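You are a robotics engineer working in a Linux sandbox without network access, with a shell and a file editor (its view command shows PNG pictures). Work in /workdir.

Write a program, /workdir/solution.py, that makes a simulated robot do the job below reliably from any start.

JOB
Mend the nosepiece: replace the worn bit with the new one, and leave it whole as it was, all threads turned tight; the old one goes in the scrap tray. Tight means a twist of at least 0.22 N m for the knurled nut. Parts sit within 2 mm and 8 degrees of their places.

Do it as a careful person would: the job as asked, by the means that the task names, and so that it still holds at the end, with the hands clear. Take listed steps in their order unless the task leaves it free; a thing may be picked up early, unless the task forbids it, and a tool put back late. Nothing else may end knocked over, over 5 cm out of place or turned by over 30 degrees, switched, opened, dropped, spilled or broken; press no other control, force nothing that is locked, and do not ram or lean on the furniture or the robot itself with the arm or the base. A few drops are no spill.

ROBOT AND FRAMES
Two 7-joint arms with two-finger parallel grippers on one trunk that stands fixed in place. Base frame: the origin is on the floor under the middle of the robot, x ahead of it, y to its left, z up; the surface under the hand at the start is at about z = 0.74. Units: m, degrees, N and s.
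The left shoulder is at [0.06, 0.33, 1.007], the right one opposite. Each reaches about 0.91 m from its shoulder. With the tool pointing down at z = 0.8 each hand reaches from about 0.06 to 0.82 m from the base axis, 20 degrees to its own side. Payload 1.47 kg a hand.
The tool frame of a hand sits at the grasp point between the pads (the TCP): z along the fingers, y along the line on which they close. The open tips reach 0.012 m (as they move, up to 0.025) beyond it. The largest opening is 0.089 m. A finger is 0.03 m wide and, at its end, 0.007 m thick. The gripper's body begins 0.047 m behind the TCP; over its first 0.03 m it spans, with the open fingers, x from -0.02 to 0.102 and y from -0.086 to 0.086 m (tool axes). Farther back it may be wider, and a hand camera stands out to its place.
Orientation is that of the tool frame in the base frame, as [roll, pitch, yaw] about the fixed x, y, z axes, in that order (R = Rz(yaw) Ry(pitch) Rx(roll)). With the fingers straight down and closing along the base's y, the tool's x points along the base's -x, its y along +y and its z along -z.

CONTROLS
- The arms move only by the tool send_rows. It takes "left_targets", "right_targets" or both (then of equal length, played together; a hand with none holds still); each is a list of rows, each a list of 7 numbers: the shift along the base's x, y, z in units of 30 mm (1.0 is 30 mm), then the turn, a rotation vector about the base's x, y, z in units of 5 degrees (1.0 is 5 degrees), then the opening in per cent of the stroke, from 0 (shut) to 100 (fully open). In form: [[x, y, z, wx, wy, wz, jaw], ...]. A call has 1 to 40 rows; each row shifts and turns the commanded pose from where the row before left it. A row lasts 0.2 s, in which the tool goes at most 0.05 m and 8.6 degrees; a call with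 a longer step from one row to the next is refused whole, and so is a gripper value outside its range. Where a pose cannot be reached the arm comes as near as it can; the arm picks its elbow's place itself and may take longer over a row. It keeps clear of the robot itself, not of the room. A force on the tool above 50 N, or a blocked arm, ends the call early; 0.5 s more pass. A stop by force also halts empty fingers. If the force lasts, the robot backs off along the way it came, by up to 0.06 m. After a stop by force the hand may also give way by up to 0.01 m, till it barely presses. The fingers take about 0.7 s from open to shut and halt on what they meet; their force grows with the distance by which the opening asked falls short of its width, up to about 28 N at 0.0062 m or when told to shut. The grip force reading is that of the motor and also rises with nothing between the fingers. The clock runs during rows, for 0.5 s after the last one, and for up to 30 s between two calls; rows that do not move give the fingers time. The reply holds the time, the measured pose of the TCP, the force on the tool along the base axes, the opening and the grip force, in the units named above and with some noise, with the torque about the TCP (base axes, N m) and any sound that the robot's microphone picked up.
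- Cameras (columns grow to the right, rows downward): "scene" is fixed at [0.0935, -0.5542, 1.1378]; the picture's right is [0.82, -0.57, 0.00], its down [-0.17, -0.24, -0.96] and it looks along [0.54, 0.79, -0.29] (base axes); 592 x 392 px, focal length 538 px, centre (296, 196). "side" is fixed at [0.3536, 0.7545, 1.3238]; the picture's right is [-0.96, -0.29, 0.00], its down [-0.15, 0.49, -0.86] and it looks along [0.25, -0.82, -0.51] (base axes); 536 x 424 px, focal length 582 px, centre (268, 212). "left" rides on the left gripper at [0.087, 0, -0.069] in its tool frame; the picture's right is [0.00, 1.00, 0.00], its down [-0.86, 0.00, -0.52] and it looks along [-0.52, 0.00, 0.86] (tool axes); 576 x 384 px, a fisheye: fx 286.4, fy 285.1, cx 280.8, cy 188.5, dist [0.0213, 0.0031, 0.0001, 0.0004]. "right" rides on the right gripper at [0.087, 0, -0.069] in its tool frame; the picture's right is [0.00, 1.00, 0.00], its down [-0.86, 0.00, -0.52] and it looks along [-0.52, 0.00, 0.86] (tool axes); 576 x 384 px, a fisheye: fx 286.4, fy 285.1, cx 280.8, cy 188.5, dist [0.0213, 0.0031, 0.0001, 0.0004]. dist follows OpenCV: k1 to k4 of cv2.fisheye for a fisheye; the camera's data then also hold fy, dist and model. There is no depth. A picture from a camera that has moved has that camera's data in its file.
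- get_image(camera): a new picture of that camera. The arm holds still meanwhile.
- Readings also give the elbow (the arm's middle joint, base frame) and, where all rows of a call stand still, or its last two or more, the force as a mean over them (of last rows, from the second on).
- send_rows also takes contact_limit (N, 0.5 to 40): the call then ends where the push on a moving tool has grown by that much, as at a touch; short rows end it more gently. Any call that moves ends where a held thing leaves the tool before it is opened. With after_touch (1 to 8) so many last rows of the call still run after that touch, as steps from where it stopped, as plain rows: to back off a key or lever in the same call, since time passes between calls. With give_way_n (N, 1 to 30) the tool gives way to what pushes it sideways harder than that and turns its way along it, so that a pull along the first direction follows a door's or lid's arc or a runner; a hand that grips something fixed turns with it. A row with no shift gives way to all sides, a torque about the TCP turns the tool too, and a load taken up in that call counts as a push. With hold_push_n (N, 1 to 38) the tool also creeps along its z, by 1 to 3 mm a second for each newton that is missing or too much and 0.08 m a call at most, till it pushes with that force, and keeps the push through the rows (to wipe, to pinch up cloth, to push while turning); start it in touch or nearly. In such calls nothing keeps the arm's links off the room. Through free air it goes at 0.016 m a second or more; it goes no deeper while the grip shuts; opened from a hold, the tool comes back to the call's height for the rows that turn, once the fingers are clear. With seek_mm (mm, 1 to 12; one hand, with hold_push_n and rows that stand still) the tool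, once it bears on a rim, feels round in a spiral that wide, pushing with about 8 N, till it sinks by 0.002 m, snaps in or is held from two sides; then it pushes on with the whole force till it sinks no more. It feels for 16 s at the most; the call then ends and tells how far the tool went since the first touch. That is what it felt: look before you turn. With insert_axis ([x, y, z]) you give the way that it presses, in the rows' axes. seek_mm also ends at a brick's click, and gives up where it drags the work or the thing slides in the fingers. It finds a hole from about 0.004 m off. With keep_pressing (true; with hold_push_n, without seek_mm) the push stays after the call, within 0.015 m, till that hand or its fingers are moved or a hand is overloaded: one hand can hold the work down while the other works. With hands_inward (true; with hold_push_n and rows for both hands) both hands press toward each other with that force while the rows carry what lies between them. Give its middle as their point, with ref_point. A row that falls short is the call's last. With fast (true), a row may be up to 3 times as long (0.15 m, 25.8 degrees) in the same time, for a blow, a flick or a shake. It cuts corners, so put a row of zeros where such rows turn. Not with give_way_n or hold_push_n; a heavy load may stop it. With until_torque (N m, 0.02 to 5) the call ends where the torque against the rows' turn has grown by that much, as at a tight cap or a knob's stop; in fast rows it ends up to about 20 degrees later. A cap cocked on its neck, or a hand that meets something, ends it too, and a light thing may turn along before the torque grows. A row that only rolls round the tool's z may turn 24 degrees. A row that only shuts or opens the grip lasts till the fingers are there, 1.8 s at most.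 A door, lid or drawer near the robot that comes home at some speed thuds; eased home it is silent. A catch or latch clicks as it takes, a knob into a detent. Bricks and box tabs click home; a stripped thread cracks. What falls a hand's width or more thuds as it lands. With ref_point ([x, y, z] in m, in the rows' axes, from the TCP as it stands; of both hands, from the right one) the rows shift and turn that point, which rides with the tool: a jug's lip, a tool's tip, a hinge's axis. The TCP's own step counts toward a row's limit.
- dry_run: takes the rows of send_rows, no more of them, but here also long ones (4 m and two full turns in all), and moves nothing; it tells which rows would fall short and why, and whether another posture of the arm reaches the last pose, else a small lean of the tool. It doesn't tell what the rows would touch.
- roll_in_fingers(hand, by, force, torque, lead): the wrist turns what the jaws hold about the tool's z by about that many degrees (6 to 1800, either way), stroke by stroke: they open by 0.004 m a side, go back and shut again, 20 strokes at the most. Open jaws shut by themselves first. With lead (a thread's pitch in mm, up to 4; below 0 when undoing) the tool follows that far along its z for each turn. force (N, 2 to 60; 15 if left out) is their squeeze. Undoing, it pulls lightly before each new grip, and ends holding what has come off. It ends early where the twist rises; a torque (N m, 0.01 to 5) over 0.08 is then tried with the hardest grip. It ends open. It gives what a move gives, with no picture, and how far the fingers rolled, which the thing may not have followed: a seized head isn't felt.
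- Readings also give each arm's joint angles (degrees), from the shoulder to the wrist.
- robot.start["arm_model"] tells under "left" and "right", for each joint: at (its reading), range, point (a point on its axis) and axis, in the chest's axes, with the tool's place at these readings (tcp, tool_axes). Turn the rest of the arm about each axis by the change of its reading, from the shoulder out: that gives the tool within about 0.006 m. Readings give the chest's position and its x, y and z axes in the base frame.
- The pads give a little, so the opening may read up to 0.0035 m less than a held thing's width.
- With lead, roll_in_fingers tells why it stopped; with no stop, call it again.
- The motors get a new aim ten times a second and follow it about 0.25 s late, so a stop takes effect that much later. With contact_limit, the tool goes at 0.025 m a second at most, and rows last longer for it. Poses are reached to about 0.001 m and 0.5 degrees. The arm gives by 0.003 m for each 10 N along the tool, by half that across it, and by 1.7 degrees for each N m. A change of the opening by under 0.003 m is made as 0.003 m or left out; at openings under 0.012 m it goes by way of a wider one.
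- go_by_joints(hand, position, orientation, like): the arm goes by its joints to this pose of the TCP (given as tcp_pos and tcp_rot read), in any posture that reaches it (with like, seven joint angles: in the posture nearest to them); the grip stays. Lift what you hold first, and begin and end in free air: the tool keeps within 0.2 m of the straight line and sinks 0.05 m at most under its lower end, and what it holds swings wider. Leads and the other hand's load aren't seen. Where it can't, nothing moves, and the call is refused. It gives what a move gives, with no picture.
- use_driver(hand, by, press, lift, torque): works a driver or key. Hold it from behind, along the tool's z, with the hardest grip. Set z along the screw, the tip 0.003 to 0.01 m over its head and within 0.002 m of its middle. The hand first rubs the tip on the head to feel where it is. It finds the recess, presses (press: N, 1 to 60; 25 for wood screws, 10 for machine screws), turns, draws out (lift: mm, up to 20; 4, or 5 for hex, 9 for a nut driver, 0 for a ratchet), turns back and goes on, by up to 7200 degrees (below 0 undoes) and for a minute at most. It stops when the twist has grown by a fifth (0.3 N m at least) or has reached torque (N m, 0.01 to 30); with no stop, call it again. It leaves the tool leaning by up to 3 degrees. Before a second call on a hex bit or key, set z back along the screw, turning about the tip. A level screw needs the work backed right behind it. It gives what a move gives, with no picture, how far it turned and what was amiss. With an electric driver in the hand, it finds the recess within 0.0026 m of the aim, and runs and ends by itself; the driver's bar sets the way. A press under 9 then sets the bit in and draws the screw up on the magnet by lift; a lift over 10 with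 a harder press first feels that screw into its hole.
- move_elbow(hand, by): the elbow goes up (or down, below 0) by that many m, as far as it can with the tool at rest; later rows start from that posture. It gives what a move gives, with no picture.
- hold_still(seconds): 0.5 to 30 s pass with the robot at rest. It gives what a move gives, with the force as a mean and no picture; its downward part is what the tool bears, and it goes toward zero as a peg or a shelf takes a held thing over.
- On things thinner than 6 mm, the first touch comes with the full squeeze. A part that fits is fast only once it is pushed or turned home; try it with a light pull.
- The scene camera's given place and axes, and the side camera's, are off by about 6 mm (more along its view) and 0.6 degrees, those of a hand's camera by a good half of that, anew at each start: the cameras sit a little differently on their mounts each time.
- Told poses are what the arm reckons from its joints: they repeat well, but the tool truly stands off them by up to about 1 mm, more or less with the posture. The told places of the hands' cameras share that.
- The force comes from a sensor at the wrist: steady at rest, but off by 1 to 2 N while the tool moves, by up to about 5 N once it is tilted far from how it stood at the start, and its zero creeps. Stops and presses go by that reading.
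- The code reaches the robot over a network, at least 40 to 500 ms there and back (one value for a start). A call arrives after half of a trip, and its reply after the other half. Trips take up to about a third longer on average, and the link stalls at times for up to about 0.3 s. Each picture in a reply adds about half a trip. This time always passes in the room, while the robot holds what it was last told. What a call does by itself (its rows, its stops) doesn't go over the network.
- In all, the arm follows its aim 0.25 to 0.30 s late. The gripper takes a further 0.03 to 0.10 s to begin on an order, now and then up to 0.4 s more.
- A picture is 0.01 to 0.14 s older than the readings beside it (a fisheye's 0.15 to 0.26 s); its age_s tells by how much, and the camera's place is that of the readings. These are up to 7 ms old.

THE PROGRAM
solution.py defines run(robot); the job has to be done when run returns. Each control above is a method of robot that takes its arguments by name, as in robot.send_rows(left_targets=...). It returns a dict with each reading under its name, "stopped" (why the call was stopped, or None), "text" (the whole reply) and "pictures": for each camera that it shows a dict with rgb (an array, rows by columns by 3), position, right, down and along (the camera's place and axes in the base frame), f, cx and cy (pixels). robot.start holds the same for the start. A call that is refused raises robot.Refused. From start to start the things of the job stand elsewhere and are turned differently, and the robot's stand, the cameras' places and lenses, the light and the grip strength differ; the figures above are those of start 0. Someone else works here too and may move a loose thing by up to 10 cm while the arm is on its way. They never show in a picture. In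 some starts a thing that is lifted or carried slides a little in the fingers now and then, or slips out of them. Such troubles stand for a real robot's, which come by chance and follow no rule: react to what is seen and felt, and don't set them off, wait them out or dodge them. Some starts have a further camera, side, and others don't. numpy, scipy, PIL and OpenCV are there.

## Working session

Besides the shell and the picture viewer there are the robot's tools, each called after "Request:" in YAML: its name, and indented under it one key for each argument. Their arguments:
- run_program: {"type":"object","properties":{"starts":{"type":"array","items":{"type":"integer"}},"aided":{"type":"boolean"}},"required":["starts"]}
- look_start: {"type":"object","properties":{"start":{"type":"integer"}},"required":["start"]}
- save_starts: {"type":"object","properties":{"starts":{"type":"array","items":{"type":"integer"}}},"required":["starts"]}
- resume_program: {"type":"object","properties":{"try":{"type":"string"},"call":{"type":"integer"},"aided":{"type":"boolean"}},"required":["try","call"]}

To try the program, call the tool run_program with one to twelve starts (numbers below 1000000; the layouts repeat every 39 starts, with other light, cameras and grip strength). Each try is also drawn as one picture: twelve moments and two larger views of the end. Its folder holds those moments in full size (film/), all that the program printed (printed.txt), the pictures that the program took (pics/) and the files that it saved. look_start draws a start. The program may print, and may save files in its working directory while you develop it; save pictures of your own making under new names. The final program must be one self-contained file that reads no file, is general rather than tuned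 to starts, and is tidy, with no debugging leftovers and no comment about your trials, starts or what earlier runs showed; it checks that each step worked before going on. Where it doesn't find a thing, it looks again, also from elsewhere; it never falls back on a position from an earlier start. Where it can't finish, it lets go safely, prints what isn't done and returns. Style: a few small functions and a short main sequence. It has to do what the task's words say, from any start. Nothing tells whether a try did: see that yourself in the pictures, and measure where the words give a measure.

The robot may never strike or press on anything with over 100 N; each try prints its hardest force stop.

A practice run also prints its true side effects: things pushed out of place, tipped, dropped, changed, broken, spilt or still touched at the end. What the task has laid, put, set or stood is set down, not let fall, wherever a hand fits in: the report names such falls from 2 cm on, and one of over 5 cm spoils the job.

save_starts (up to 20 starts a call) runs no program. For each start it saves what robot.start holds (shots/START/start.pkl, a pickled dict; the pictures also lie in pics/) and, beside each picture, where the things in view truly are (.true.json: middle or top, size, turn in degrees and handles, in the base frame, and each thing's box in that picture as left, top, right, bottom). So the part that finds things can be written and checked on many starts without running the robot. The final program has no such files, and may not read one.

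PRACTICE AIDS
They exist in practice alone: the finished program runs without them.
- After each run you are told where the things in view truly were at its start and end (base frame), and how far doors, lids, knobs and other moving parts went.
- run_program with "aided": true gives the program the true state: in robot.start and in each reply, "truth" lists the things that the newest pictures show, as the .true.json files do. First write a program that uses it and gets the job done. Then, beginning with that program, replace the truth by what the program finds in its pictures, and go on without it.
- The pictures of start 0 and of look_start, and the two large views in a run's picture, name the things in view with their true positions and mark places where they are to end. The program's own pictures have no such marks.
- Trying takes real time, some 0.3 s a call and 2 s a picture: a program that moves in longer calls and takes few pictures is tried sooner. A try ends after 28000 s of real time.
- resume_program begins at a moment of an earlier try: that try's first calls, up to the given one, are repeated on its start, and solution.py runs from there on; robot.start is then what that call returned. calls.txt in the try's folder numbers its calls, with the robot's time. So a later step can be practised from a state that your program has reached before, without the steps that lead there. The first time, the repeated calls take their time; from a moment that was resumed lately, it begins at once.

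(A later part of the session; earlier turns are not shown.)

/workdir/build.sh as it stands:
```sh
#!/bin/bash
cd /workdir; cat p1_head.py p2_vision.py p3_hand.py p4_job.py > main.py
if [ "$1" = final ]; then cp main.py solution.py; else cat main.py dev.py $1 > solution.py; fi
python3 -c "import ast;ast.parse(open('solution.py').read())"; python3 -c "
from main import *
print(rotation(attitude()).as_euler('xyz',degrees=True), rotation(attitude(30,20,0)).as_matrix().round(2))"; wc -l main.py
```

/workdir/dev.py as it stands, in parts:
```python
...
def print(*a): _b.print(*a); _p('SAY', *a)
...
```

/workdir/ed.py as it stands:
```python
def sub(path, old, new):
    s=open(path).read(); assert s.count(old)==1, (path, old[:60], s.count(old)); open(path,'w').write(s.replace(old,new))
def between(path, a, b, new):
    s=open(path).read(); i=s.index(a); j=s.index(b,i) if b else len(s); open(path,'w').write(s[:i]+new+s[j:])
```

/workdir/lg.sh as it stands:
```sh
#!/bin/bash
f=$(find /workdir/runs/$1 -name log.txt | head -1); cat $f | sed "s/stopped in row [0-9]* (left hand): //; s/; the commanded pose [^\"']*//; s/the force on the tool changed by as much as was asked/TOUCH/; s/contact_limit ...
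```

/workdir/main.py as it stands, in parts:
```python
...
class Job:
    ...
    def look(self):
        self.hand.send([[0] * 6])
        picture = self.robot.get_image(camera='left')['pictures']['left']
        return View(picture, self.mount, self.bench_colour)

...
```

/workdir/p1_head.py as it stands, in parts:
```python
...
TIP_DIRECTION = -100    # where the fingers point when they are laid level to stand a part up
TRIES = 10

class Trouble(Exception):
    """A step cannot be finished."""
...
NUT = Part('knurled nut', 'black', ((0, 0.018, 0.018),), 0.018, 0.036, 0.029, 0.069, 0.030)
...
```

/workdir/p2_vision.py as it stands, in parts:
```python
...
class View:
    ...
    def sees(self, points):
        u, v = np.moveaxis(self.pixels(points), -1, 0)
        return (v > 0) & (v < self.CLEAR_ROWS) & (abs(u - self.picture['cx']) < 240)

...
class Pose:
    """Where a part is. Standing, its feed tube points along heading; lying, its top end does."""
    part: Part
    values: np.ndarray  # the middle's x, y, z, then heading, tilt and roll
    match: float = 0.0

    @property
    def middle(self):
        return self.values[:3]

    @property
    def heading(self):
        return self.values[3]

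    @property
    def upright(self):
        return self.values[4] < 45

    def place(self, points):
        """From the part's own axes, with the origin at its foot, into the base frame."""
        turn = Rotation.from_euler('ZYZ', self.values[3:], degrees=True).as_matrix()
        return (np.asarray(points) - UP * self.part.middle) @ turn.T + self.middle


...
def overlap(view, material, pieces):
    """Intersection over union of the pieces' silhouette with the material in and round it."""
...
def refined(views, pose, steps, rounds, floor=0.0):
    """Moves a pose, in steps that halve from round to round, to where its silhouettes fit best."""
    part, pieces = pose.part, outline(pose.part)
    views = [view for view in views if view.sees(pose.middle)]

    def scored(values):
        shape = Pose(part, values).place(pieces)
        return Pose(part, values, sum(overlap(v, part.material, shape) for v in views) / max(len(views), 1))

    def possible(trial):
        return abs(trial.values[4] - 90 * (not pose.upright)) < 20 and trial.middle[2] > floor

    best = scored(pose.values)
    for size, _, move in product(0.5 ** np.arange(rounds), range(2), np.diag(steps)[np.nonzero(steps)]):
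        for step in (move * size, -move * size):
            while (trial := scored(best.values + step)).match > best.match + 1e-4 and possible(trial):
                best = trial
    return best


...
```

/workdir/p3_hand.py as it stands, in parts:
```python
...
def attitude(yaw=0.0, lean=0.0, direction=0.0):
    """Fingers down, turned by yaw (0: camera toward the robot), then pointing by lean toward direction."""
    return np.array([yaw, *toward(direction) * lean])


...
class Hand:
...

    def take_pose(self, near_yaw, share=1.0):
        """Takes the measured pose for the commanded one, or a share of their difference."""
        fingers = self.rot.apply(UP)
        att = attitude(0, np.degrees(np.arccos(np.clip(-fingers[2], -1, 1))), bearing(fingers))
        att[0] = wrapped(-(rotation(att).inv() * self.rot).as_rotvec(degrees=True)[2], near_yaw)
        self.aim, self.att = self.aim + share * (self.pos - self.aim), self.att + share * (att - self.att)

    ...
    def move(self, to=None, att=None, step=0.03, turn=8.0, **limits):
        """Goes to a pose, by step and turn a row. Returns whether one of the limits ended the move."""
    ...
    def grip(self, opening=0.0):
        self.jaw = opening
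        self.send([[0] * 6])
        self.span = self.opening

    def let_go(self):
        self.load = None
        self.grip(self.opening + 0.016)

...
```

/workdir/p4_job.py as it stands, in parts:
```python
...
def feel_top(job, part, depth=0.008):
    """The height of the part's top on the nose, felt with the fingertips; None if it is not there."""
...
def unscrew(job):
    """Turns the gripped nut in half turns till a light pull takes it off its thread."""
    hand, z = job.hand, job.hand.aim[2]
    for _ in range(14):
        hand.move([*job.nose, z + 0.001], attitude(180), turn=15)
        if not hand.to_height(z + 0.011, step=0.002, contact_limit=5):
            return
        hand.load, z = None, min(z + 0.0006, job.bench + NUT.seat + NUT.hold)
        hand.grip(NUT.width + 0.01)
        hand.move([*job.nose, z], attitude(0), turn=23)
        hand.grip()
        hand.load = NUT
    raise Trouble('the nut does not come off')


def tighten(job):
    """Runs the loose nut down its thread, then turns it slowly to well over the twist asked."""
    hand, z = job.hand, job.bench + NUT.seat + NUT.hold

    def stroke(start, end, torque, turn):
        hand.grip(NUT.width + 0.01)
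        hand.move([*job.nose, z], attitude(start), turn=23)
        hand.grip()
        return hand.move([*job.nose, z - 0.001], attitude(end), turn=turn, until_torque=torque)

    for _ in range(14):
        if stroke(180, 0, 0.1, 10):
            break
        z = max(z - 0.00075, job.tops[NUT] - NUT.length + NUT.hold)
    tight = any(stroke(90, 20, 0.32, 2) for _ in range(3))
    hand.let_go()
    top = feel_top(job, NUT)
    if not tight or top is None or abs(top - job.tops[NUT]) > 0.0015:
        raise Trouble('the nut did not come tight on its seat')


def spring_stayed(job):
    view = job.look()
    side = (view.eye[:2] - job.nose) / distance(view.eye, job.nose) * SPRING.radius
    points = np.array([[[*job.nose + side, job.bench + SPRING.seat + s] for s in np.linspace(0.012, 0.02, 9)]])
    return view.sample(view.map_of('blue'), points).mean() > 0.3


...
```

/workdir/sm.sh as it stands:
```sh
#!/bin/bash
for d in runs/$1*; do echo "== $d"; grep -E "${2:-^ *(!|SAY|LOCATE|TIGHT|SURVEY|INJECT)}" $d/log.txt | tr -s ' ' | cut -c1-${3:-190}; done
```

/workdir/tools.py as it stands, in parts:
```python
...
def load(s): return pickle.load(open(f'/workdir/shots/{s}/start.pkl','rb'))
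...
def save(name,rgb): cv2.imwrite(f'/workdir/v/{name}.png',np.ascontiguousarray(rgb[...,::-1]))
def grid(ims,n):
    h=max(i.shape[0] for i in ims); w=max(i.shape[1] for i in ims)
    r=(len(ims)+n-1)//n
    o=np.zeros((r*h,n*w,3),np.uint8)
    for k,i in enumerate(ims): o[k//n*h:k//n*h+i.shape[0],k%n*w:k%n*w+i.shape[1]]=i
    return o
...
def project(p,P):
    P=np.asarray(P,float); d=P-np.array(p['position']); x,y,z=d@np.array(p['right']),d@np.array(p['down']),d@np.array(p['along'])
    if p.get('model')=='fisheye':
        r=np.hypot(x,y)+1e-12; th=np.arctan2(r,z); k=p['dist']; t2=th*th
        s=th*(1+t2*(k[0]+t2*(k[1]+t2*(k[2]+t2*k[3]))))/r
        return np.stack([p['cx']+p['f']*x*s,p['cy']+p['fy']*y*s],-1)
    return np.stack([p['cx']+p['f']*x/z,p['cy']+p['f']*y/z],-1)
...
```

```bash
cd /workdir && python3 - <<'EOF'
from ed import *
sub('p2_vision.py','''        return Pose(part, values, sum(overlap(v, part.material, shape) for v in views) / max(len(views), 1))
''','''        return Pose(part, values, weight * sum(overlap(view, part.material, shape) for view in views))
''')
sub('p2_vision.py','''    views = [view for view in views if view.sees(pose.middle)]
''','''    views = [view for view in views if view.sees(pose.middle)]
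    weight = (1 if pose.upright else 0.93) / max(len(views), 1)     # a lying pose has more freedom to fit
''')
sub('p3_hand.py','''    def take_pose(''','''    @property
    def twist(self):
        """The torque against a clockwise turn about the vertical, in N m."""
        return self.reading[self.side + '_torque'][2]

    def take_pose(''')
between('p4_job.py','def tighten(','def spring_stayed','''def regrip_nut(job, z, yaw):
    """Opens, turns back and grips again. Returns the torque reading of the free hand."""
    hand = job.hand
    hand.grip(NUT.width + 0.01)
    hand.move([*job.nose, z], attitude(yaw), turn=23)
    zero = hand.twist
    hand.grip()
    return zero


def twist_home(job, z):
    """Turns the nut in small steps, reading the twist at rest after each. Returns the greatest."""
    hand, zero, greatest = job.hand, regrip_nut(job, z, 90), 0.0
    for yaw in range(88, 20, -2):
        hand.move(att=attitude(yaw))
        greatest = max(greatest, hand.twist - zero)
        if greatest > TIGHT * 1.6:
            break
    return greatest


def tighten(job):
    """Runs the loose nut down its thread in half turns, then twists it well beyond what is asked."""
    hand, z, twist = job.hand, job.bench + NUT.seat + NUT.hold, 0.0
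    for _ in range(14):
        regrip_nut(job, z, 180)
        if hand.move([*job.nose, z - 0.001], attitude(0), turn=10, until_torque=0.1):
            twist = twist_home(job, z)
            if twist > TIGHT * 1.2:
                break
        z = max(z - 0.00075, job.tops[NUT] - NUT.length + NUT.hold)
    hand.let_go()
    top = feel_top(job, NUT)
    if twist <= TIGHT * 1.2 or top is None or abs(top - job.tops[NUT]) > 0.0015:
        raise Trouble('the nut did not come tight on its seat')
    print(f'The nut is tightened with {twist:.2f} N m.')


''')
sub('p4_job.py','''        hand.grip(NUT.width + 0.01)
        hand.move([*job.nose, z], attitude(0), turn=23)
        hand.grip()
        hand.load = NUT
''','''        regrip_nut(job, z, 0)
        hand.load = NUT
''')
sub('p1_head.py','TRIES = 10','''TIGHT = 0.22            # the least twist that the nut must have, in N m
TRIES = 10''')
EOF
./build.sh
```

```text
[1.80000000e+02 1.27222187e-14 1.80000000e+02] [[-0.81 -0.47  0.34]
 [-0.5   0.87  0.  ]
 [-0.3  -0.17 -0.94]]
1033 main.py
```

Request:
run_program:
  starts: [3,8,9,10,11,12,13,14]
  aided: true

```text
start 3: the program ran to its end; ended at 932 s after 440 calls; force stops 0; side effects: none; picture: runs/031_start3/film.png
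truly, at the start (base frame, m): new bit middle [0.757, 0.037, 0.789], turned -80.0 degrees; guide tube middle [0.633, 0.055, 0.835], turned -90.0 degrees; knurled nut middle [0.633, 0.055, 0.814], turned -90.0 degrees; jaw head middle [0.641, 0.055, 0.872], turned -90.0 degrees; scrap tray top [0.543, -0.145, 0.744], turned -90.0 degrees; scrap tray middle [0.543, -0.145, 0.754], turned -90.0 degrees
truly, at the end (base frame, m): new bit middle [0.633, 0.055, 0.837], turned -82.0 degrees; guide tube middle [0.633, 0.054, 0.835], turned -73.0 degrees; knurled nut middle [0.633, 0.055, 0.814], turned -118.0 degrees; jaw head middle [0.641, 0.054, 0.871], turned -91.0 degrees; worn bit middle [0.537, -0.148, 0.748], turned 118.0 degrees; scrap tray top [0.543, -0.145, 0.744], turned -90.0 degrees; kitting board middle [0.633, 0.245, 0.748], turned -90.0 degrees; kitting board middle [0.761, 0.013, 0.749], turned -80.0 degrees
Trying again: the guide tube slipped.
Trying again: the knurled nut slipped.
The nut is tightened with 0.41 N m.
The nosepiece is mended and the worn bit lies in the scrap tray.

start 8: the program ran to its end; ended at 959 s after 455 calls; force stops 0; side effects: none; picture: runs/031_start8/film.png
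truly, at the start (base frame, m): new bit middle [0.648, -0.123, 0.789], turned -80.0 degrees; guide tube middle [0.633, 0.005, 0.835], turned -90.0 degrees; knurled nut middle [0.633, 0.005, 0.814], turned -90.0 degrees; jaw head middle [0.641, 0.005, 0.872], turned -90.0 degrees; scrap tray top [0.543, -0.195, 0.744], turned -90.0 degrees; scrap tray middle [0.543, -0.195, 0.754], turned -90.0 degrees; kitting board middle [0.633, 0.195, 0.748], turned -90.0 degrees; kitting board middle [0.652, -0.148, 0.749], turned -80.0 degrees
truly, at the end (base frame, m): new bit middle [0.633, 0.005, 0.837], turned -72.0 degrees; guide tube middle [0.633, 0.005, 0.835], turned -82.0 degrees; knurled nut middle [0.633, 0.005, 0.814], turned -99.0 degrees; jaw head middle [0.641, 0.005, 0.871], turned -90.0 degrees; worn bit middle [0.538, -0.195, 0.748], turned 34.0 degrees; scrap tray top [0.543, -0.195, 0.744], turned -90.0 degrees; kitting board middle [0.633, 0.195, 0.748], turned -90.0 degrees
Trying again: the return spring slipped.
The nut is tightened with 0.43 N m.
The nosepiece is mended and the worn bit lies in the scrap tray.

start 9: the program ran to its end; ended at 774 s after 374 calls; force stops 0; side effects: none; picture: runs/031_start9/film.png
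truly, at the start (base frame, m): new bit middle [0.683, -0.049, 0.789], turned -92.0 degrees; guide tube middle [0.633, 0.105, 0.835], turned -90.0 degrees; knurled nut middle [0.633, 0.105, 0.814], turned -90.0 degrees; jaw head middle [0.641, 0.105, 0.872], turned -90.0 degrees; scrap tray top [0.543, -0.095, 0.744], turned -90.0 degrees; scrap tray middle [0.543, -0.095, 0.754], turned -90.0 degrees; kitting board middle [0.683, -0.074, 0.749], turned -92.0 degrees
truly, at the end (base frame, m): new bit middle [0.633, 0.105, 0.837], turned -80.0 degrees; guide tube middle [0.633, 0.105, 0.835], turned -77.0 degrees; knurled nut middle [0.633, 0.105, 0.814], turned 60.0 degrees; jaw head middle [0.641, 0.105, 0.871], turned -92.0 degrees; worn bit middle [0.542, -0.093, 0.748], turned 30.0 degrees; scrap tray top [0.543, -0.095, 0.744], turned -90.0 degrees; kitting board middle [0.633, 0.295, 0.748], turned -90.0 degrees; scrap tray middle [0.543, -0.095, 0.754], turned -90.0 degrees; leaflet middle [0.878, 0.194, 0.873], turned -96.0 degrees
The nut is tightened with 0.38 N m.
The nosepiece is mended and the worn bit lies in the scrap tray.

start 10: the program ran to its end; ended at 830 s after 368 calls; force stops 0; side effects: none; picture: runs/031_start10/film.png
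truly, at the start (base frame, m): new bit middle [0.72, 0.086, 0.789], turned -68.0 degrees; guide tube middle [0.683, 0.205, 0.835], turned -90.0 degrees; knurled nut middle [0.683, 0.205, 0.814], turned -90.0 degrees; jaw head middle [0.691, 0.205, 0.872], turned -90.0 degrees; scrap tray top [0.593, 0.005, 0.744], turned -90.0 degrees; scrap tray middle [0.593, 0.005, 0.754], turned -90.0 degrees
truly, at the end (base frame, m): new bit middle [0.683, 0.205, 0.837], turned -58.0 degrees; guide tube middle [0.683, 0.204, 0.835], turned -89.0 degrees; knurled nut middle [0.683, 0.205, 0.814], turned -105.0 degrees; jaw head middle [0.691, 0.204, 0.871], turned -89.0 degrees; worn bit middle [0.592, 0.006, 0.748], turned 29.0 degrees; scrap tray top [0.593, 0.005, 0.744], turned -90.0 degrees; kitting board middle [0.683, 0.395, 0.748], turned -90.0 degrees; scrap tray middle [0.593, 0.005, 0.754], turned -90.0 degrees; kitting board middle [0.729, 0.063, 0.749], turned -68.0 degrees
The nut is tightened with 0.44 N m.
The nosepiece is mended and the worn bit lies in the scrap tray.

start 11: the program ran to its end; ended at 716 s after 368 calls; force stops 0; side effects: none; picture: runs/031_start11/film.png
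truly, at the start (base frame, m): new bit middle [0.676, 0.002, 0.789], turned -72.0 degrees; guide tube middle [0.633, 0.155, 0.835], turned -90.0 degrees; knurled nut middle [0.633, 0.155, 0.814], turned -90.0 degrees; jaw head middle [0.641, 0.155, 0.872], turned -90.0 degrees; scrap tray top [0.543, -0.045, 0.744], turned -90.0 degrees; scrap tray middle [0.543, -0.045, 0.754], turned -90.0 degrees; kitting board middle [0.684, -0.021, 0.749], turned -72.0 degrees; kitting board middle [0.633, 0.345, 0.748], turned -90.0 degrees
truly, at the end (base frame, m): new bit middle [0.633, 0.155, 0.837], turned -60.0 degrees; guide tube middle [0.632, 0.155, 0.835], turned -91.0 degrees; knurled nut middle [0.633, 0.155, 0.814], turned -88.0 degrees; jaw head middle [0.64, 0.155, 0.871], turned -88.0 degrees; worn bit middle [0.542, -0.043, 0.748], turned 30.0 degrees; scrap tray top [0.543, -0.045, 0.744], turned -90.0 degrees; kitting board middle [0.633, 0.345, 0.748], turned -90.0 degrees; scrap tray middle [0.543, -0.045, 0.754], turned -90.0 degrees; leaflet middle [0.823, 0.289, 0.873], turned -88.0 degrees; kitting board middle [0.684, -0.021, 0.749], turned -71.0 degrees
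The nut is tightened with 0.45 N m.
The nosepiece is mended and the worn bit lies in the scrap tray.

start 12: the program ran to its end; ended at 1015 s after 571 calls; force stops 0; side effects: none; picture: runs/031_start12/film.png
truly, at the start (base frame, m): new bit middle [0.732, -0.065, 0.789], turned -91.0 degrees; guide tube middle [0.683, 0.105, 0.835], turned -90.0 degrees; knurled nut middle [0.683, 0.105, 0.814], turned -90.0 degrees; jaw head middle [0.691, 0.105, 0.872], turned -90.0 degrees; scrap tray top [0.593, -0.095, 0.744], turned -90.0 degrees; scrap tray middle [0.593, -0.095, 0.754], turned -90.0 degrees
truly, at the end (base frame, m): new bit middle [0.683, 0.105, 0.837], turned -81.0 degrees; guide tube middle [0.683, 0.105, 0.835], turned -74.0 degrees; knurled nut middle [0.263, -0.131, 0.758], turned -148.0 degrees; jaw head middle [0.561, 0.316, 0.761], turned -90.0 degrees; worn bit middle [0.594, -0.098, 0.748], turned 29.0 degrees; scrap tray top [0.593, -0.095, 0.744], turned -90.0 degrees; kitting board middle [0.684, 0.295, 0.748], turned -90.0 degrees; scrap tray middle [0.593, -0.095, 0.754], turned -90.0 degrees
Trying again: the guide tube slipped.
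Trying again: the knurled nut slipped.
Stopped: the knurled nut could not be picked up. Not done: put on the knurled nut; tighten the nut; put on the jaw head.

start 13: the program ran to its end; ended at 767 s after 365 calls; force stops 0; side effects: none; picture: runs/031_start13/film.png
truly, at the start (base frame, m): new bit middle [0.681, -0.046, 0.789], turned -68.0 degrees; guide tube middle [0.633, 0.055, 0.835], turned -90.0 degrees; knurled nut middle [0.633, 0.055, 0.814], turned -90.0 degrees; jaw head middle [0.641, 0.055, 0.872], turned -90.0 degrees; scrap tray top [0.543, -0.145, 0.744], turned -90.0 degrees; scrap tray middle [0.543, -0.145, 0.754], turned -90.0 degrees; kitting board middle [0.633, 0.245, 0.748], turned -90.0 degrees
truly, at the end (base frame, m): new bit middle [0.633, 0.054, 0.837], turned -63.0 degrees; guide tube middle [0.634, 0.054, 0.835], turned -90.0 degrees; knurled nut middle [0.633, 0.055, 0.814], turned -103.0 degrees; jaw head middle [0.642, 0.055, 0.871], turned -89.0 degrees; worn bit middle [0.543, -0.142, 0.748], turned 30.0 degrees; scrap tray top [0.543, -0.145, 0.744], turned -90.0 degrees; kitting board middle [0.633, 0.245, 0.748], turned -90.0 degrees
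The nut is tightened with 0.38 N m.
The nosepiece is mended and the worn bit lies in the scrap tray.

start 14: the program ran to its end; ended at 686 s after 363 calls; force stops 0; side effects: none; picture: runs/031_start14/film.png
truly, at the start (base frame, m): new bit middle [0.657, -0.139, 0.789], turned -81.0 degrees; guide tube middle [0.633, 0.005, 0.835], turned -90.0 degrees; knurled nut middle [0.633, 0.005, 0.814], turned -90.0 degrees; jaw head middle [0.641, 0.005, 0.872], turned -90.0 degrees; scrap tray top [0.543, -0.195, 0.744], turned -90.0 degrees; kitting board middle [0.633, 0.195, 0.748], turned -90.0 degrees; scrap tray middle [0.543, -0.195, 0.754], turned -90.0 degrees; kitting board middle [0.661, -0.163, 0.749], turned -81.0 degrees
truly, at the end (base frame, m): guide tube middle [0.633, 0.005, 0.835], turned -89.0 degrees; knurled nut middle [0.633, 0.005, 0.814], turned -99.0 degrees; jaw head middle [0.641, 0.004, 0.871], turned -92.0 degrees; worn bit middle [0.54, -0.193, 0.748], turned 30.0 degrees; scrap tray top [0.543, -0.195, 0.744], turned -90.0 degrees; kitting board middle [0.633, 0.195, 0.748], turned -90.0 degrees
The nut is tightened with 0.36 N m.
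The nosepiece is mended and the worn bit lies in the scrap tray.
```

```bash
cd /workdir; ./sm.sh 031_start12 '^ *(!|SAY|LOCATE|TIGHT|> (tip|bring|put_on|take_off)|< close)' 170 | sed -n '/put_on knurled/,$p'; ./lg.sh 031_start12 | cut -c1-200 | sed -n '/Trying again: the knurled/,$p' | grep -v "op 0.08" | sed -n '1,48p'; ./sm.sh 031 'LOCATE knurled|TIGHT|torque grew' 150 | grep -v start12
```

```text
 > put_on knurled nut
LOCATE knurled nut 0.04 m 0.87 [0.5519 0.174 0.7494] [0. 0. 0.] err [-0.1 0. 0.4] knurled nut [0.552, 0.174, 0.749] y-84.0 t0 @687.3 0.3s
 < close_on True 
SAY Trying again: the knurled nut slipped.
LOCATE knurled nut 0.04 m 0.05 [0.647 0.1614 0.752 ] [-57. 90. 0.] err [384. 292.4 -6. ] knurled nut [0.263, -0.131, 0.758] y-148.0 t90 @732.3 0.3s
LOCATE knurled nut 0.15 m 0.18 [0.6775 0.0761 0.752 ] [169. 90. 0.] err [414.5 207. -6. ] knurled nut [0.263, -0.131, 0.758] y-148.0 t90 @732.3 0.4s
LOCATE knurled nut 0.04 m 0.06 [0.728 0.1495 0.752 ] [183. 84. 0.] err [465. 280.5 -6. ] knurled nut [0.263, -0.131, 0.758] y-148.0 t90 @740.7 0.3s
LOCATE knurled nut 0.15 m 0.60 [0.8531 0.314 0.758 ] [-178. 105. 0.] err [590.1 445. 0. ] knurled nut [0.263, -0.131, 0.758] y-148.0 t90 @740.7 0.3s
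LOCATE knurled nut 0.04 m 0.47 [0.8307 0.2707 0.8173] [204. 97. 0.] err [567.7 401.7 59.3] knurled nut [0.263, -0.131, 0.758] y-148.0 t90 @750.4 0.4s
 > bring_into_the_open knurled nut
 < close_on False 
LOCATE knurled nut 0.04 m 0.41 [0.8396 0.2714 0.7993] [181. 91. 0.] err [576.6 402.4 41.3] knurled nut [0.263, -0.131, 0.758] y-148.0 t90 @770.5 0.5s
LOCATE knurled nut 0.15 m 0.60 [0.718 0.343 0.7438] [0. 0. 0.] err [455. 474. -14.2] knurled nut [0.263, -0.131, 0.758] y-148.0 t90 @770.5 0.2s
LOCATE knurled nut 0.04 m 0.55 [0.7196 0.3443 0.7453] [0. 0. 0.] err [456.6 475.3 -12.7] knurled nut [0.263, -0.131, 0.758] y-148.0 t90 @779.6 0.4s
 < close_on False 
LOCATE knurled nut 0.04 m 0.56 [0.7201 0.3437 0.746 ] [0. 0. 0.] err [457.1 474.7 -12. ] knurled nut [0.263, -0.131, 0.758] y-148.0 t90 @804.4 0.4s
 < close_on False 
LOCATE knurled nut 0.04 m 0.49 [0.7199 0.3448 0.7445] [0. 0. 0.] err [456.9 475.8 -13.5] knurled nut [0.263, -0.131, 0.758] y-148.0 t90 @828.7 0.4s
 < close_on False 
LOCATE knurled nut 0.04 m 0.53 [0.7205 0.3439 0.746 ] [0. 0. 0.] err [457.5 474.9 -12. ] knurled nut [0.263, -0.131, 0.758] y-148.0 t90 @853.2 0.4s
 < close_on False 
LOCATE knurled nut 0.04 m 0.48 [0.7204 0.3436 0.7445] [0. 0. 0.] err [457.4 474.6 -13.5] knurled nut [0.263, -0.131, 0.758] y-148.0 t90 @877.6 0.4s
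 < close_on False 
LOCATE knurled nut 0.04 m 0.53 [0.7203 0.3437 0.746 ] [0. 0. 0.] err [457.3 474.7 -12. ] knurled nut [0.263, -0.131, 0.758] y-148.0 t90 @902.2 0.4s
 < close_on False 
LOCATE knurled nut 0.04 m 0.43 [0.7203 0.3447 0.752 ] [118. 100. 0.] err [457.3 475.7 -6. ] knurled nut [0.263, -0.131, 0.758] y-148.0 t90 @926.7 0.5s
LOCATE knurled nut 0.15 m 0.28 [0.8545 0.2358 0.7539] [190. 102. 0.] err [591.5 366.8 -4.1] knurled nut [0.263, -0.131, 0.758] y-148.0 t90 @926.7 0.3s
LOCATE knurled nut 0.04 m 0.23 [0.8326 0.2596 0.7524] [174. 87. 0.] err [569.6 390.6 -5.6] knurled nut [0.263, -0.131, 0.758] y-148.0 t90 @936.0 0.3s
LOCATE knurled nut 0.04 m 0.50 [0.7204 0.344 0.7445] [0. 0. 0.] err [457.4 475. -13.5] knurled nut [0.263, -0.131, 0.758] y-148.0 t90 @944.9 0.4s
 < close_on False 
LOCATE knurled nut 0.04 m 0.50 [0.7203 0.3445 0.746 ] [0. 0. 0.] err [457.3 475.5 -12. ] knurled nut [0.263, -0.131, 0.758] y-148.0 t90 @972.3 0.4s
 < close_on False 
LOCATE knurled nut 0.04 m 0.46 [0.7201 0.3446 0.7438] [0. 0. 0.] err [457.1 475.6 -14.2] knurled nut [0.263, -0.131, 0.758] y-148.0 t90 @996.4 0.4s
 < close_on False 
 ! fetch Trouble('the knurled nut could not be picked up')
 ! put_on Trouble('the knurled nut could not be picked up')
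SAY Stopped: the knurled nut could not be picked up. Not done: put on the knurled nut; tighten the nut; put on the jaw head.
SAY Trying again: the knurled nut slipped.
   #361 708.0 1r [0.6583, 0.1168, 0.9569] [-0.2 -0.1 -0.1] F [0.0, 0.2, 0.3] Tz 0.04 op 0.0 22.3 J 14 34 8 
   #362 709.0 1r [0.6583, 0.1168, 0.9569] [-0.2 -0.1 -0.1] F [0.1, 0.2, 0.3] Tz 0.03 op 0.0159 0.0 J 14 34 8 
   #363 710.4 joints [0.5194, 0.1003, 1.0183] [ 0.1 0.1 -0.1] F [0.2, 0.1, 0.4] Tz 0.03 op 0.0159 0.0 J 23 6 3 
[23.3, 6.9, 3.5, 100.2, -0.4, 72.8, -153.0]
   > feel_top knurled nut
     #364 713.0 6r [0.6829, 0.1039, 0.9583] [ 0.1 0. -0.1] F [-0.1, 0.3, 0.3] Tz 0.02 op 0.03 0.0 J 18 42 2 
     #365 714.6 1r [0.683, 0.104, 0.9569] [ 0.1 0. -0.1] F [0.1, 0.2, 0.3] Tz 0.02 op 0.03 0.0 J 18 42 2 
     #366 723.1 39r cl=2.5 [0.6832, 0.1047, 0.8397] [ 0.1 0. -0.1] F [0.1, 0.2, 0.0] Tz 0.04 op 0.03 0.1 J 19 45 0 
   < feel_top None 
   > fetch knurled nut
     > find knurled nut
       #367 724.9 6r [0.6826, 0.1041, 0.9559] [-0. -0.2 0.2] F [0.3, 0.2, -0.2] Tz 0.04 op 0.03 0.1 J 18 42 2 
LOCATE knurled nut 0.04 m 0.05 [0.647 0.1614 0.752 ] [-57. 90. 0.] err [384. 292.4 -6. ] knurled nut [0.263, -0.131, 0.758] y-148.0 t90 @732.3 0.3s
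LOCATE knurled nut 0.15 m 0.18 [0.6775 0.0761 0.752 ] [169. 90. 0.] err [414.5 207. -6. ] knurled nut [0.263, -0.131, 0.758] y-148.0 t90 @732.3 0.4s
LOCATE knurled nut 0.04 m 0.06 [0.728 0.1495 0.752 ] [183. 84. 0.] err [465. 280.5 -6. ] knurled nut [0.263, -0.131, 0.758] y-148.0 t90 @740.7 0.3s
LOCATE knurled nut 0.15 m 0.60 [0.8531 0.314 0.758 ] [-178. 105. 0.] err [590.1 445. 0. ] knurled nut [0.263, -0.131, 0.758] y-148.0 t90 @740.7 0.3s
LOCATE knurled nut 0.04 m 0.47 [0.8307 0.2707 0.8173] [204. 97. 0.] err [567.7 401.7 59.3] knurled nut [0.263, -0.131, 0.758] y-148.0 t90 @750.4 0.4s
     > bring_into_the_open knurled nut
       > close_on knurled nut [0.8206 0.2715 0.8282] [175.6036 23.997 -1.8449] None
         #395 753.4 9r [0.8206, 0.272, 0.9575] [175.5 23.9 -1.6] F [-0.6, 0.2, -1.1] Tz -0.02 op 0.0657 0.1 J 17 46 -22 
         #396 754.2 1r [0.8208, 0.2719, 0.9579] [175.6 23.9 -1.6] F [-0.5, 0.4, -0.8] Tz -0.04 op 0.0657 0.1 J 17 46 -22 
         #397 755.6 3r [0.8204, 0.2724, 0.8877] [175.7 23.9 -2. ] F [-0.4, 0.7, -1.0] Tz -0.05 op 0.0657 0.1 J 18 49 -22 
         #398 759.2 18r cl=3 [0.8206, 0.2719, 0.8382] [175.7 24. -1.9] F [-1.1, 0.2, -0.4] Tz -0.03 op 0.0657 0.1 J 17 53 -20 ["TOUCH's line, as far along as the tool go"]
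       < close_on False 
     > find knurled nut
       #399 761.4 6r [0.8205, 0.2718, 0.9587] [175.7 24. -2. ] F [-0.6, 0.5, -0.7] Tz -0.04 op 0.0657 0.0 J 17 46 -22 
LOCATE knurled nut 0.04 m 0.41 [0.8396 0.2714 0.7993] [181. 91. 0.] err [576.6 402.4 41.3] knurled nut [0.263, -0.131, 0.758] y-148.0 t90 @770.5 0.5s
LOCATE knurled nut 0.15 m 0.60 [0.718 0.343 0.7438] [0. 0. 0.] err [455. 474. -14.2] knurled nut [0.263, -0.131, 0.758] y-148.0 t90 @770.5 0.2s
LOCATE knurled nut 0.04 m 0.55 [0.7196 0.3443 0.7453] [0. 0. 0.] err [456.6 475.3 -12.7] knurled nut [0.263, -0.131, 0.758] y-148.0 t90 @779.6 0.4s
     > close_on knurled nut [0.7196 0.3443 0.767 ] [0. 0. 0.] 0.036
       #418 782.9 11r [0.7189, 0.3438, 0.9585] [-0.1 0. 0. ] F [0.1, 0.0, 0.2] Tz 0.04 op 0.0516 0.1 J -11 42 18 
       #419 783.7 1r [0.7188, 0.3443, 0.9584] [0. 0. 0.] F [-0.3, 0.0, 0.3] Tz 0.03 op 0.0516 0.1 J -11 42 18 
       #420 785.3 4r [0.7196, 0.3443, 0.8573] [ 0.1 -0.1 -0. ] F [0.0, 0.3, 0.4] Tz 0.03 op 0.0516 0.2 J -13 45 18 
       #421 790.9 23r cl=3 [0.7193, 0.3437, 0.7695] [0.1 0. 0. ] F [0.3, 0.2, 1.1] Tz 0.04 op 0.0516 0.4 J -12 52 17 ["TOUCH's line, as far along as the tool go"]
       #422 792.1 1r [0.72, 0.3436, 0.7722] [ 0.1 0.1 -0.2] F [-1.5, -0.9, 5.1] Tz 0.02 op 0.0273 28.2 J -12 51 17 
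       #423 793.9 1r [0.72, 0.3436, 0.7722] [ 0.1 0.1 -0.1] F [0.0, 0.0, 0.7] Tz 0.03 op 0.0429 0.0 J -12 51 17 
     < close_on False 
     > find knurled nut
       #424 796.6 10r [0.7196, 0.3437, 0.9571] [-0. 0.1 -0.2] F [0.0, 0.4, 0.3] Tz 0.03 op 0.0429 0.1 J -12 42 20 
LOCATE knurled nut 0.04 m 0.56 [0.7201 0.3437 0.746 ] [0. 0. 0.] err [457.1 474.7 -12. ] knurled nut [0.263, -0.131, 0.758] y-148.0 t90 @804.4 0.4s
     > close_on knurled nut [0.7201 0.3437 0.767 ] [0. 0. 0.] 0.036
       #434 807.7 11r [0.7198, 0.3446, 0.9579] [-0.3 -0.1 0.2] F [-0.3, 0.0, 0.5] Tz 0.02 op 0.0519 0.1 J -12 43 20 
       #435 808.5 1r [0.7199, 0.3446, 0.958] [-0.1 0. 0.1] F [-0.1, 0.0, 0.1] Tz 0.03 op 0.0519 0.0 J -12 43 20 
       #436 810.1 4r [0.7193, 0.3437, 0.8574] [-0.1 -0.1 0.1] F [0.1, 0.1, 0.6] Tz 0.03 op 0.0519 0.0 J -14 45 20 
       #437 815.6 23r cl=3 [0.7193, 0.3447, 0.7696] [-0.1 0. 0. ] F [0.1, 0.2, 1.0] Tz 0.03 op 0.0519 0.1 J -13 52 18 ["TOUCH's line, as far along as the tool go"]
       #438 816.8 1r [0.7203, 0.3439, 0.7722] [-0.1 0.2 -0. ] F [-0.4, -0.6, 4.7] Tz 0.06 op 0.0273 27.8 J -13 52 18 
       #439 818.2 1r [0.7202, 0.3439, 0.7721] [-0.1 0.2 -0. ] F [0.1, 0.2, 0.6] Tz 0.04 op 0.0429 0.1 J -13 52 18 
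== runs/031_start10
LOCATE knurled nut 0.04 m 0.88 [0.5537 0.2724 0.7517] [0. 0. 0.] err [ 0.7 -0.6 2.7] knurled nut [0.553, 0.273, 0.749] y-89.0 t0 @591.5 0.3s
 #305 710.8 18r until_torque=0.1 [0.6828, 0.2049, 0.8343] [0.8 0.2 0. ] F [0.6, -0.1, -0.1] Tz -0.11 op 0.0361 27.5 J -16 47 39 ['stopped in row 18 (l
TIGHT knurled nut [0.683, 0.205, 0.814] y-105.0 t0 @750.0
== runs/031_start11
LOCATE knurled nut 0.04 m 0.88 [0.503 0.2251 0.7517] [0. 0. 0.] err [-0. 1.1 2.7] knurled nut [0.503, 0.224, 0.749] y-82.0 t0 @506.8 0.3s
 #312 619.3 19r until_torque=0.1 [0.6326, 0.1555, 0.8327] [ 2.3 -0.3 -0.1] F [0.5, -2.2, 0.0] Tz -0.05 op 0.0347 28.0 J -26 51 59 ['stopped in row 19 
TIGHT knurled nut [0.633, 0.155, 0.814] y-88.0 t0 @646.8
LOCATE knurled nut 0.04 m 0.87 [0.5519 0.174 0.7494] [0. 0. 0.] err [-0.1 0. 0.4] knurled nut [0.552, 0.174, 0.749] y-84.0 t0 @687.3 0.3s
LOCATE knurled nut 0.04 m 0.05 [0.647 0.1614 0.752 ] [-57. 90. 0.] err [384. 292.4 -6. ] knurled nut [0.263, -0.131, 0.758] y-148.0 t90 @732.3 0.3s
LOCATE knurled nut 0.15 m 0.18 [0.6775 0.0761 0.752 ] [169. 90. 0.] err [414.5 207. -6. ] knurled nut [0.263, -0.131, 0.758] y-148.0 t90 @732.3 0.4s
LOCATE knurled nut 0.04 m 0.06 [0.728 0.1495 0.752 ] [183. 84. 0.] err [465. 280.5 -6. ] knurled nut [0.263, -0.131, 0.758] y-148.0 t90 @740.7 0.3s
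LOCATE knurled nut 0.15 m 0.60 [0.8531 0.314 0.758 ] [-178. 105. 0.] err [590.1 445. 0. ] knurled nut [0.263, -0.131, 0.758] y-148.0 t90 @740.7 0.3s
LOCATE knurled nut 0.04 m 0.47 [0.8307 0.2707 0.8173] [204. 97. 0.] err [567.7 401.7 59.3] knurled nut [0.263, -0.131, 0.758] y-148.0 t90 @750.4 0.4s
LOCATE knurled nut 0.04 m 0.41 [0.8396 0.2714 0.7993] [181. 91. 0.] err [576.6 402.4 41.3] knurled nut [0.263, -0.131, 0.758] y-148.0 t90 @770.5 0.5s
LOCATE knurled nut 0.15 m 0.60 [0.718 0.343 0.7438] [0. 0. 0.] err [455. 474. -14.2] knurled nut [0.263, -0.131, 0.758] y-148.0 t90 @770.5 0.2s
LOCATE knurled nut 0.04 m 0.55 [0.7196 0.3443 0.7453] [0. 0. 0.] err [456.6 475.3 -12.7] knurled nut [0.263, -0.131, 0.758] y-148.0 t90 @779.6 0.4s
LOCATE knurled nut 0.04 m 0.56 [0.7201 0.3437 0.746 ] [0. 0. 0.] err [457.1 474.7 -12. ] knurled nut [0.263, -0.131, 0.758] y-148.0 t90 @804.4 0.4s
LOCATE knurled nut 0.04 m 0.49 [0.7199 0.3448 0.7445] [0. 0. 0.] err [456.9 475.8 -13.5] knurled nut [0.263, -0.131, 0.758] y-148.0 t90 @828.7 0.4s
LOCATE knurled nut 0.04 m 0.53 [0.7205 0.3439 0.746 ] [0. 0. 0.] err [457.5 474.9 -12. ] knurled nut [0.263, -0.131, 0.758] y-148.0 t90 @853.2 0.4s
LOCATE knurled nut 0.04 m 0.48 [0.7204 0.3436 0.7445] [0. 0. 0.] err [457.4 474.6 -13.5] knurled nut [0.263, -0.131, 0.758] y-148.0 t90 @877.6 0.4s
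LOCATE knurled nut 0.04 m 0.53 [0.7203 0.3437 0.746 ] [0. 0. 0.] err [457.3 474.7 -12. ] knurled nut [0.263, -0.131, 0.758] y-148.0 t90 @902.2 0.4s
LOCATE knurled nut 0.04 m 0.43 [0.7203 0.3447 0.752 ] [118. 100. 0.] err [457.3 475.7 -6. ] knurled nut [0.263, -0.131, 0.758] y-148.0 t90 @926.7 0.5s
LOCATE knurled nut 0.15 m 0.28 [0.8545 0.2358 0.7539] [190. 102. 0.] err [591.5 366.8 -4.1] knurled nut [0.263, -0.131, 0.758] y-148.0 t90 @926.7 0.3s
LOCATE knurled nut 0.04 m 0.23 [0.8326 0.2596 0.7524] [174. 87. 0.] err [569.6 390.6 -5.6] knurled nut [0.263, -0.131, 0.758] y-148.0 t90 @936.0 0.3s
LOCATE knurled nut 0.04 m 0.50 [0.7204 0.344 0.7445] [0. 0. 0.] err [457.4 475. -13.5] knurled nut [0.263, -0.131, 0.758] y-148.0 t90 @944.9 0.4s
LOCATE knurled nut 0.04 m 0.50 [0.7203 0.3445 0.746 ] [0. 0. 0.] err [457.3 475.5 -12. ] knurled nut [0.263, -0.131, 0.758] y-148.0 t90 @972.3 0.4s
LOCATE knurled nut 0.04 m 0.46 [0.7201 0.3446 0.7438] [0. 0. 0.] err [457.1 475.6 -14.2] knurled nut [0.263, -0.131, 0.758] y-148.0 t90 @996.4 0.4s
== runs/031_start13
LOCATE knurled nut 0.04 m 0.85 [0.5046 0.1243 0.749 ] [0. 0. 0.] err [0.6 0.3 0. ] knurled nut [0.504, 0.124, 0.749] y-89.0 t0 @541.1 0.3s
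 #303 655.4 19r until_torque=0.1 [0.6331, 0.0551, 0.8341] [0.7 0.2 0.1] F [-0.6, 0.3, 0.2] Tz -0.1 op 0.036 27.9 J 15 40 13 ['stopped in row 19 (left 
TIGHT knurled nut [0.633, 0.055, 0.814] y-103.0 t0 @690.9
== runs/031_start14
LOCATE knurled nut 0.04 m 0.87 [0.5036 0.0746 0.7517] [0. 0. 0.] err [-0.4 -0.4 2.7] knurled nut [0.504, 0.075, 0.749] y-85.0 t0 @478.3 0.4s
 #303 592.1 19r until_torque=0.1 [0.6334, 0.005, 0.8346] [0.2 0.4 0. ] F [0.7, 2.4, 0.7] Tz -0.13 op 0.0361 27.0 J 18 46 17 ['stopped in row 19 (left 
TIGHT knurled nut [0.633, 0.005, 0.814] y-99.0 t0 @621.2
== runs/031_start3
LOCATE knurled nut 0.04 m 0.88 [0.5033 0.1256 0.752 ] [0. 0. 0.] err [ 0.3 -0.4 3. ] knurled nut [0.503, 0.126, 0.749] y-83.0 t0 @603.5 0.3s
LOCATE knurled nut 0.04 None err None knurled nut [0.469, 0.219, 0.749] y-69.0 t0 @630.7 0.1s
LOCATE knurled nut 0.15 m 0.89 [0.4688 0.2195 0.7509] [0. 0. 0.] err [-0.2 0.5 1.9] knurled nut [0.469, 0.219, 0.749] y-69.0 t0 @630.7 0.3s
LOCATE knurled nut 0.04 m 0.88 [0.4687 0.2191 0.7512] [0. 0. 0.] err [-0.3 0.1 2.2] knurled nut [0.469, 0.219, 0.749] y-69.0 t0 @641.5 0.3s
LOCATE knurled nut 0.04 m 0.89 [0.4725 0.1993 0.752 ] [0. 0. 0.] err [-0.5 0.3 3. ] knurled nut [0.473, 0.199, 0.749] y-106.0 t0 @688.5 0.3s
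 #385 827.9 19r until_torque=0.1 [0.6338, 0.0551, 0.8323] [-0.1 0.4 -0.1] F [1.6, 0.6, 0.3] Tz -0.05 op 0.0348 28.0 J 16 40 12 ['stopped in row 19 (le
TIGHT knurled nut [0.633, 0.055, 0.814] y-118.0 t0 @856.9
== runs/031_start8
LOCATE knurled nut 0.04 m 0.87 [0.5041 0.0756 0.7503] [0. 0. 0.] err [1.1 0.6 1.3] knurled nut [0.503, 0.075, 0.749] y-84.0 t0 @725.7 0.3s
 #395 848.6 19r until_torque=0.1 [0.6334, 0.0051, 0.8327] [172.5 0.1 0.1] F [-1.9, 0.0, 0.6] Tz -0.01 op 0.0347 26.9 J 40 46 -16 ['stopped in row 3 (l
TIGHT knurled nut [0.633, 0.005, 0.814] y-99.0 t0 @882.6
== runs/031_start9
LOCATE knurled nut 0.04 m 0.87 [0.5052 0.1767 0.7505] [0. 0. 0.] err [0.2 0.7 1.5] knurled nut [0.505, 0.176, 0.749] y76.0 t0 @549.3 0.3s
 #318 673.2 18r until_torque=0.1 [0.6337, 0.1052, 0.8338] [0.7 0.2 0. ] F [0.1, 2.4, 1.8] Tz -0.06 op 0.0348 28.4 J 6 37 19 ['stopped in row 18 (left 
TIGHT knurled nut [0.633, 0.105, 0.814] y60.0 t0 @701.4
```

```bash
cd /workdir && cat > t11.py <<'EOF'
import numpy as np, cv2
from tools import *
ims=[]
for s in range(20):
    st=load(s); n=300; res=0.006
    acc=np.zeros((190,n,3),np.uint8)
    for cam in ('scene','side','right','left'):
        if cam not in st['pictures']: continue
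        p=st['pictures'][cam]
        u,v=np.meshgrid(np.arange(n),np.arange(190)); P=np.stack([1.2-v*res,0.9-u*res,np.full(u.shape,0.74)],-1)
        uv=project(p,P).astype(np.float32); d=(P-p['position'])@np.array(p['along'])
        h,w=p['rgb'].shape[:2]
        ok=(uv[...,0]>20)&(uv[...,0]<w-20)&(uv[...,1]>0)&(uv[...,1]<(250 if cam in('left','right') else h))&(d>0)
        acc[ok]=cv2.remap(p['rgb'],uv[...,0],uv[...,1],cv2.INTER_LINEAR)[ok]
    for x in (0.2,0.4,0.6,0.8,1.0): cv2.line(acc,(0,int((1.2-x)/res)),(8,int((1.2-x)/res)),(255,255,0),1)
    for y in (-0.6,-0.3,0,0.3,0.6): cv2.line(acc,(int((0.9-y)/res),180),(int((0.9-y)/res),190),(255,255,0),1)
    cv2.circle(acc,(int((0.9-0.33)/res),int((1.2-0.06)/res)),int(0.85/res),(255,0,255),1)
    cv2.putText(acc,str(s),(2,12),0,0.5,(255,255,255)); ims.append(acc)
save('plans',grid(ims,5))
EOF
python3 t11.py
```

```text
(no output)
```

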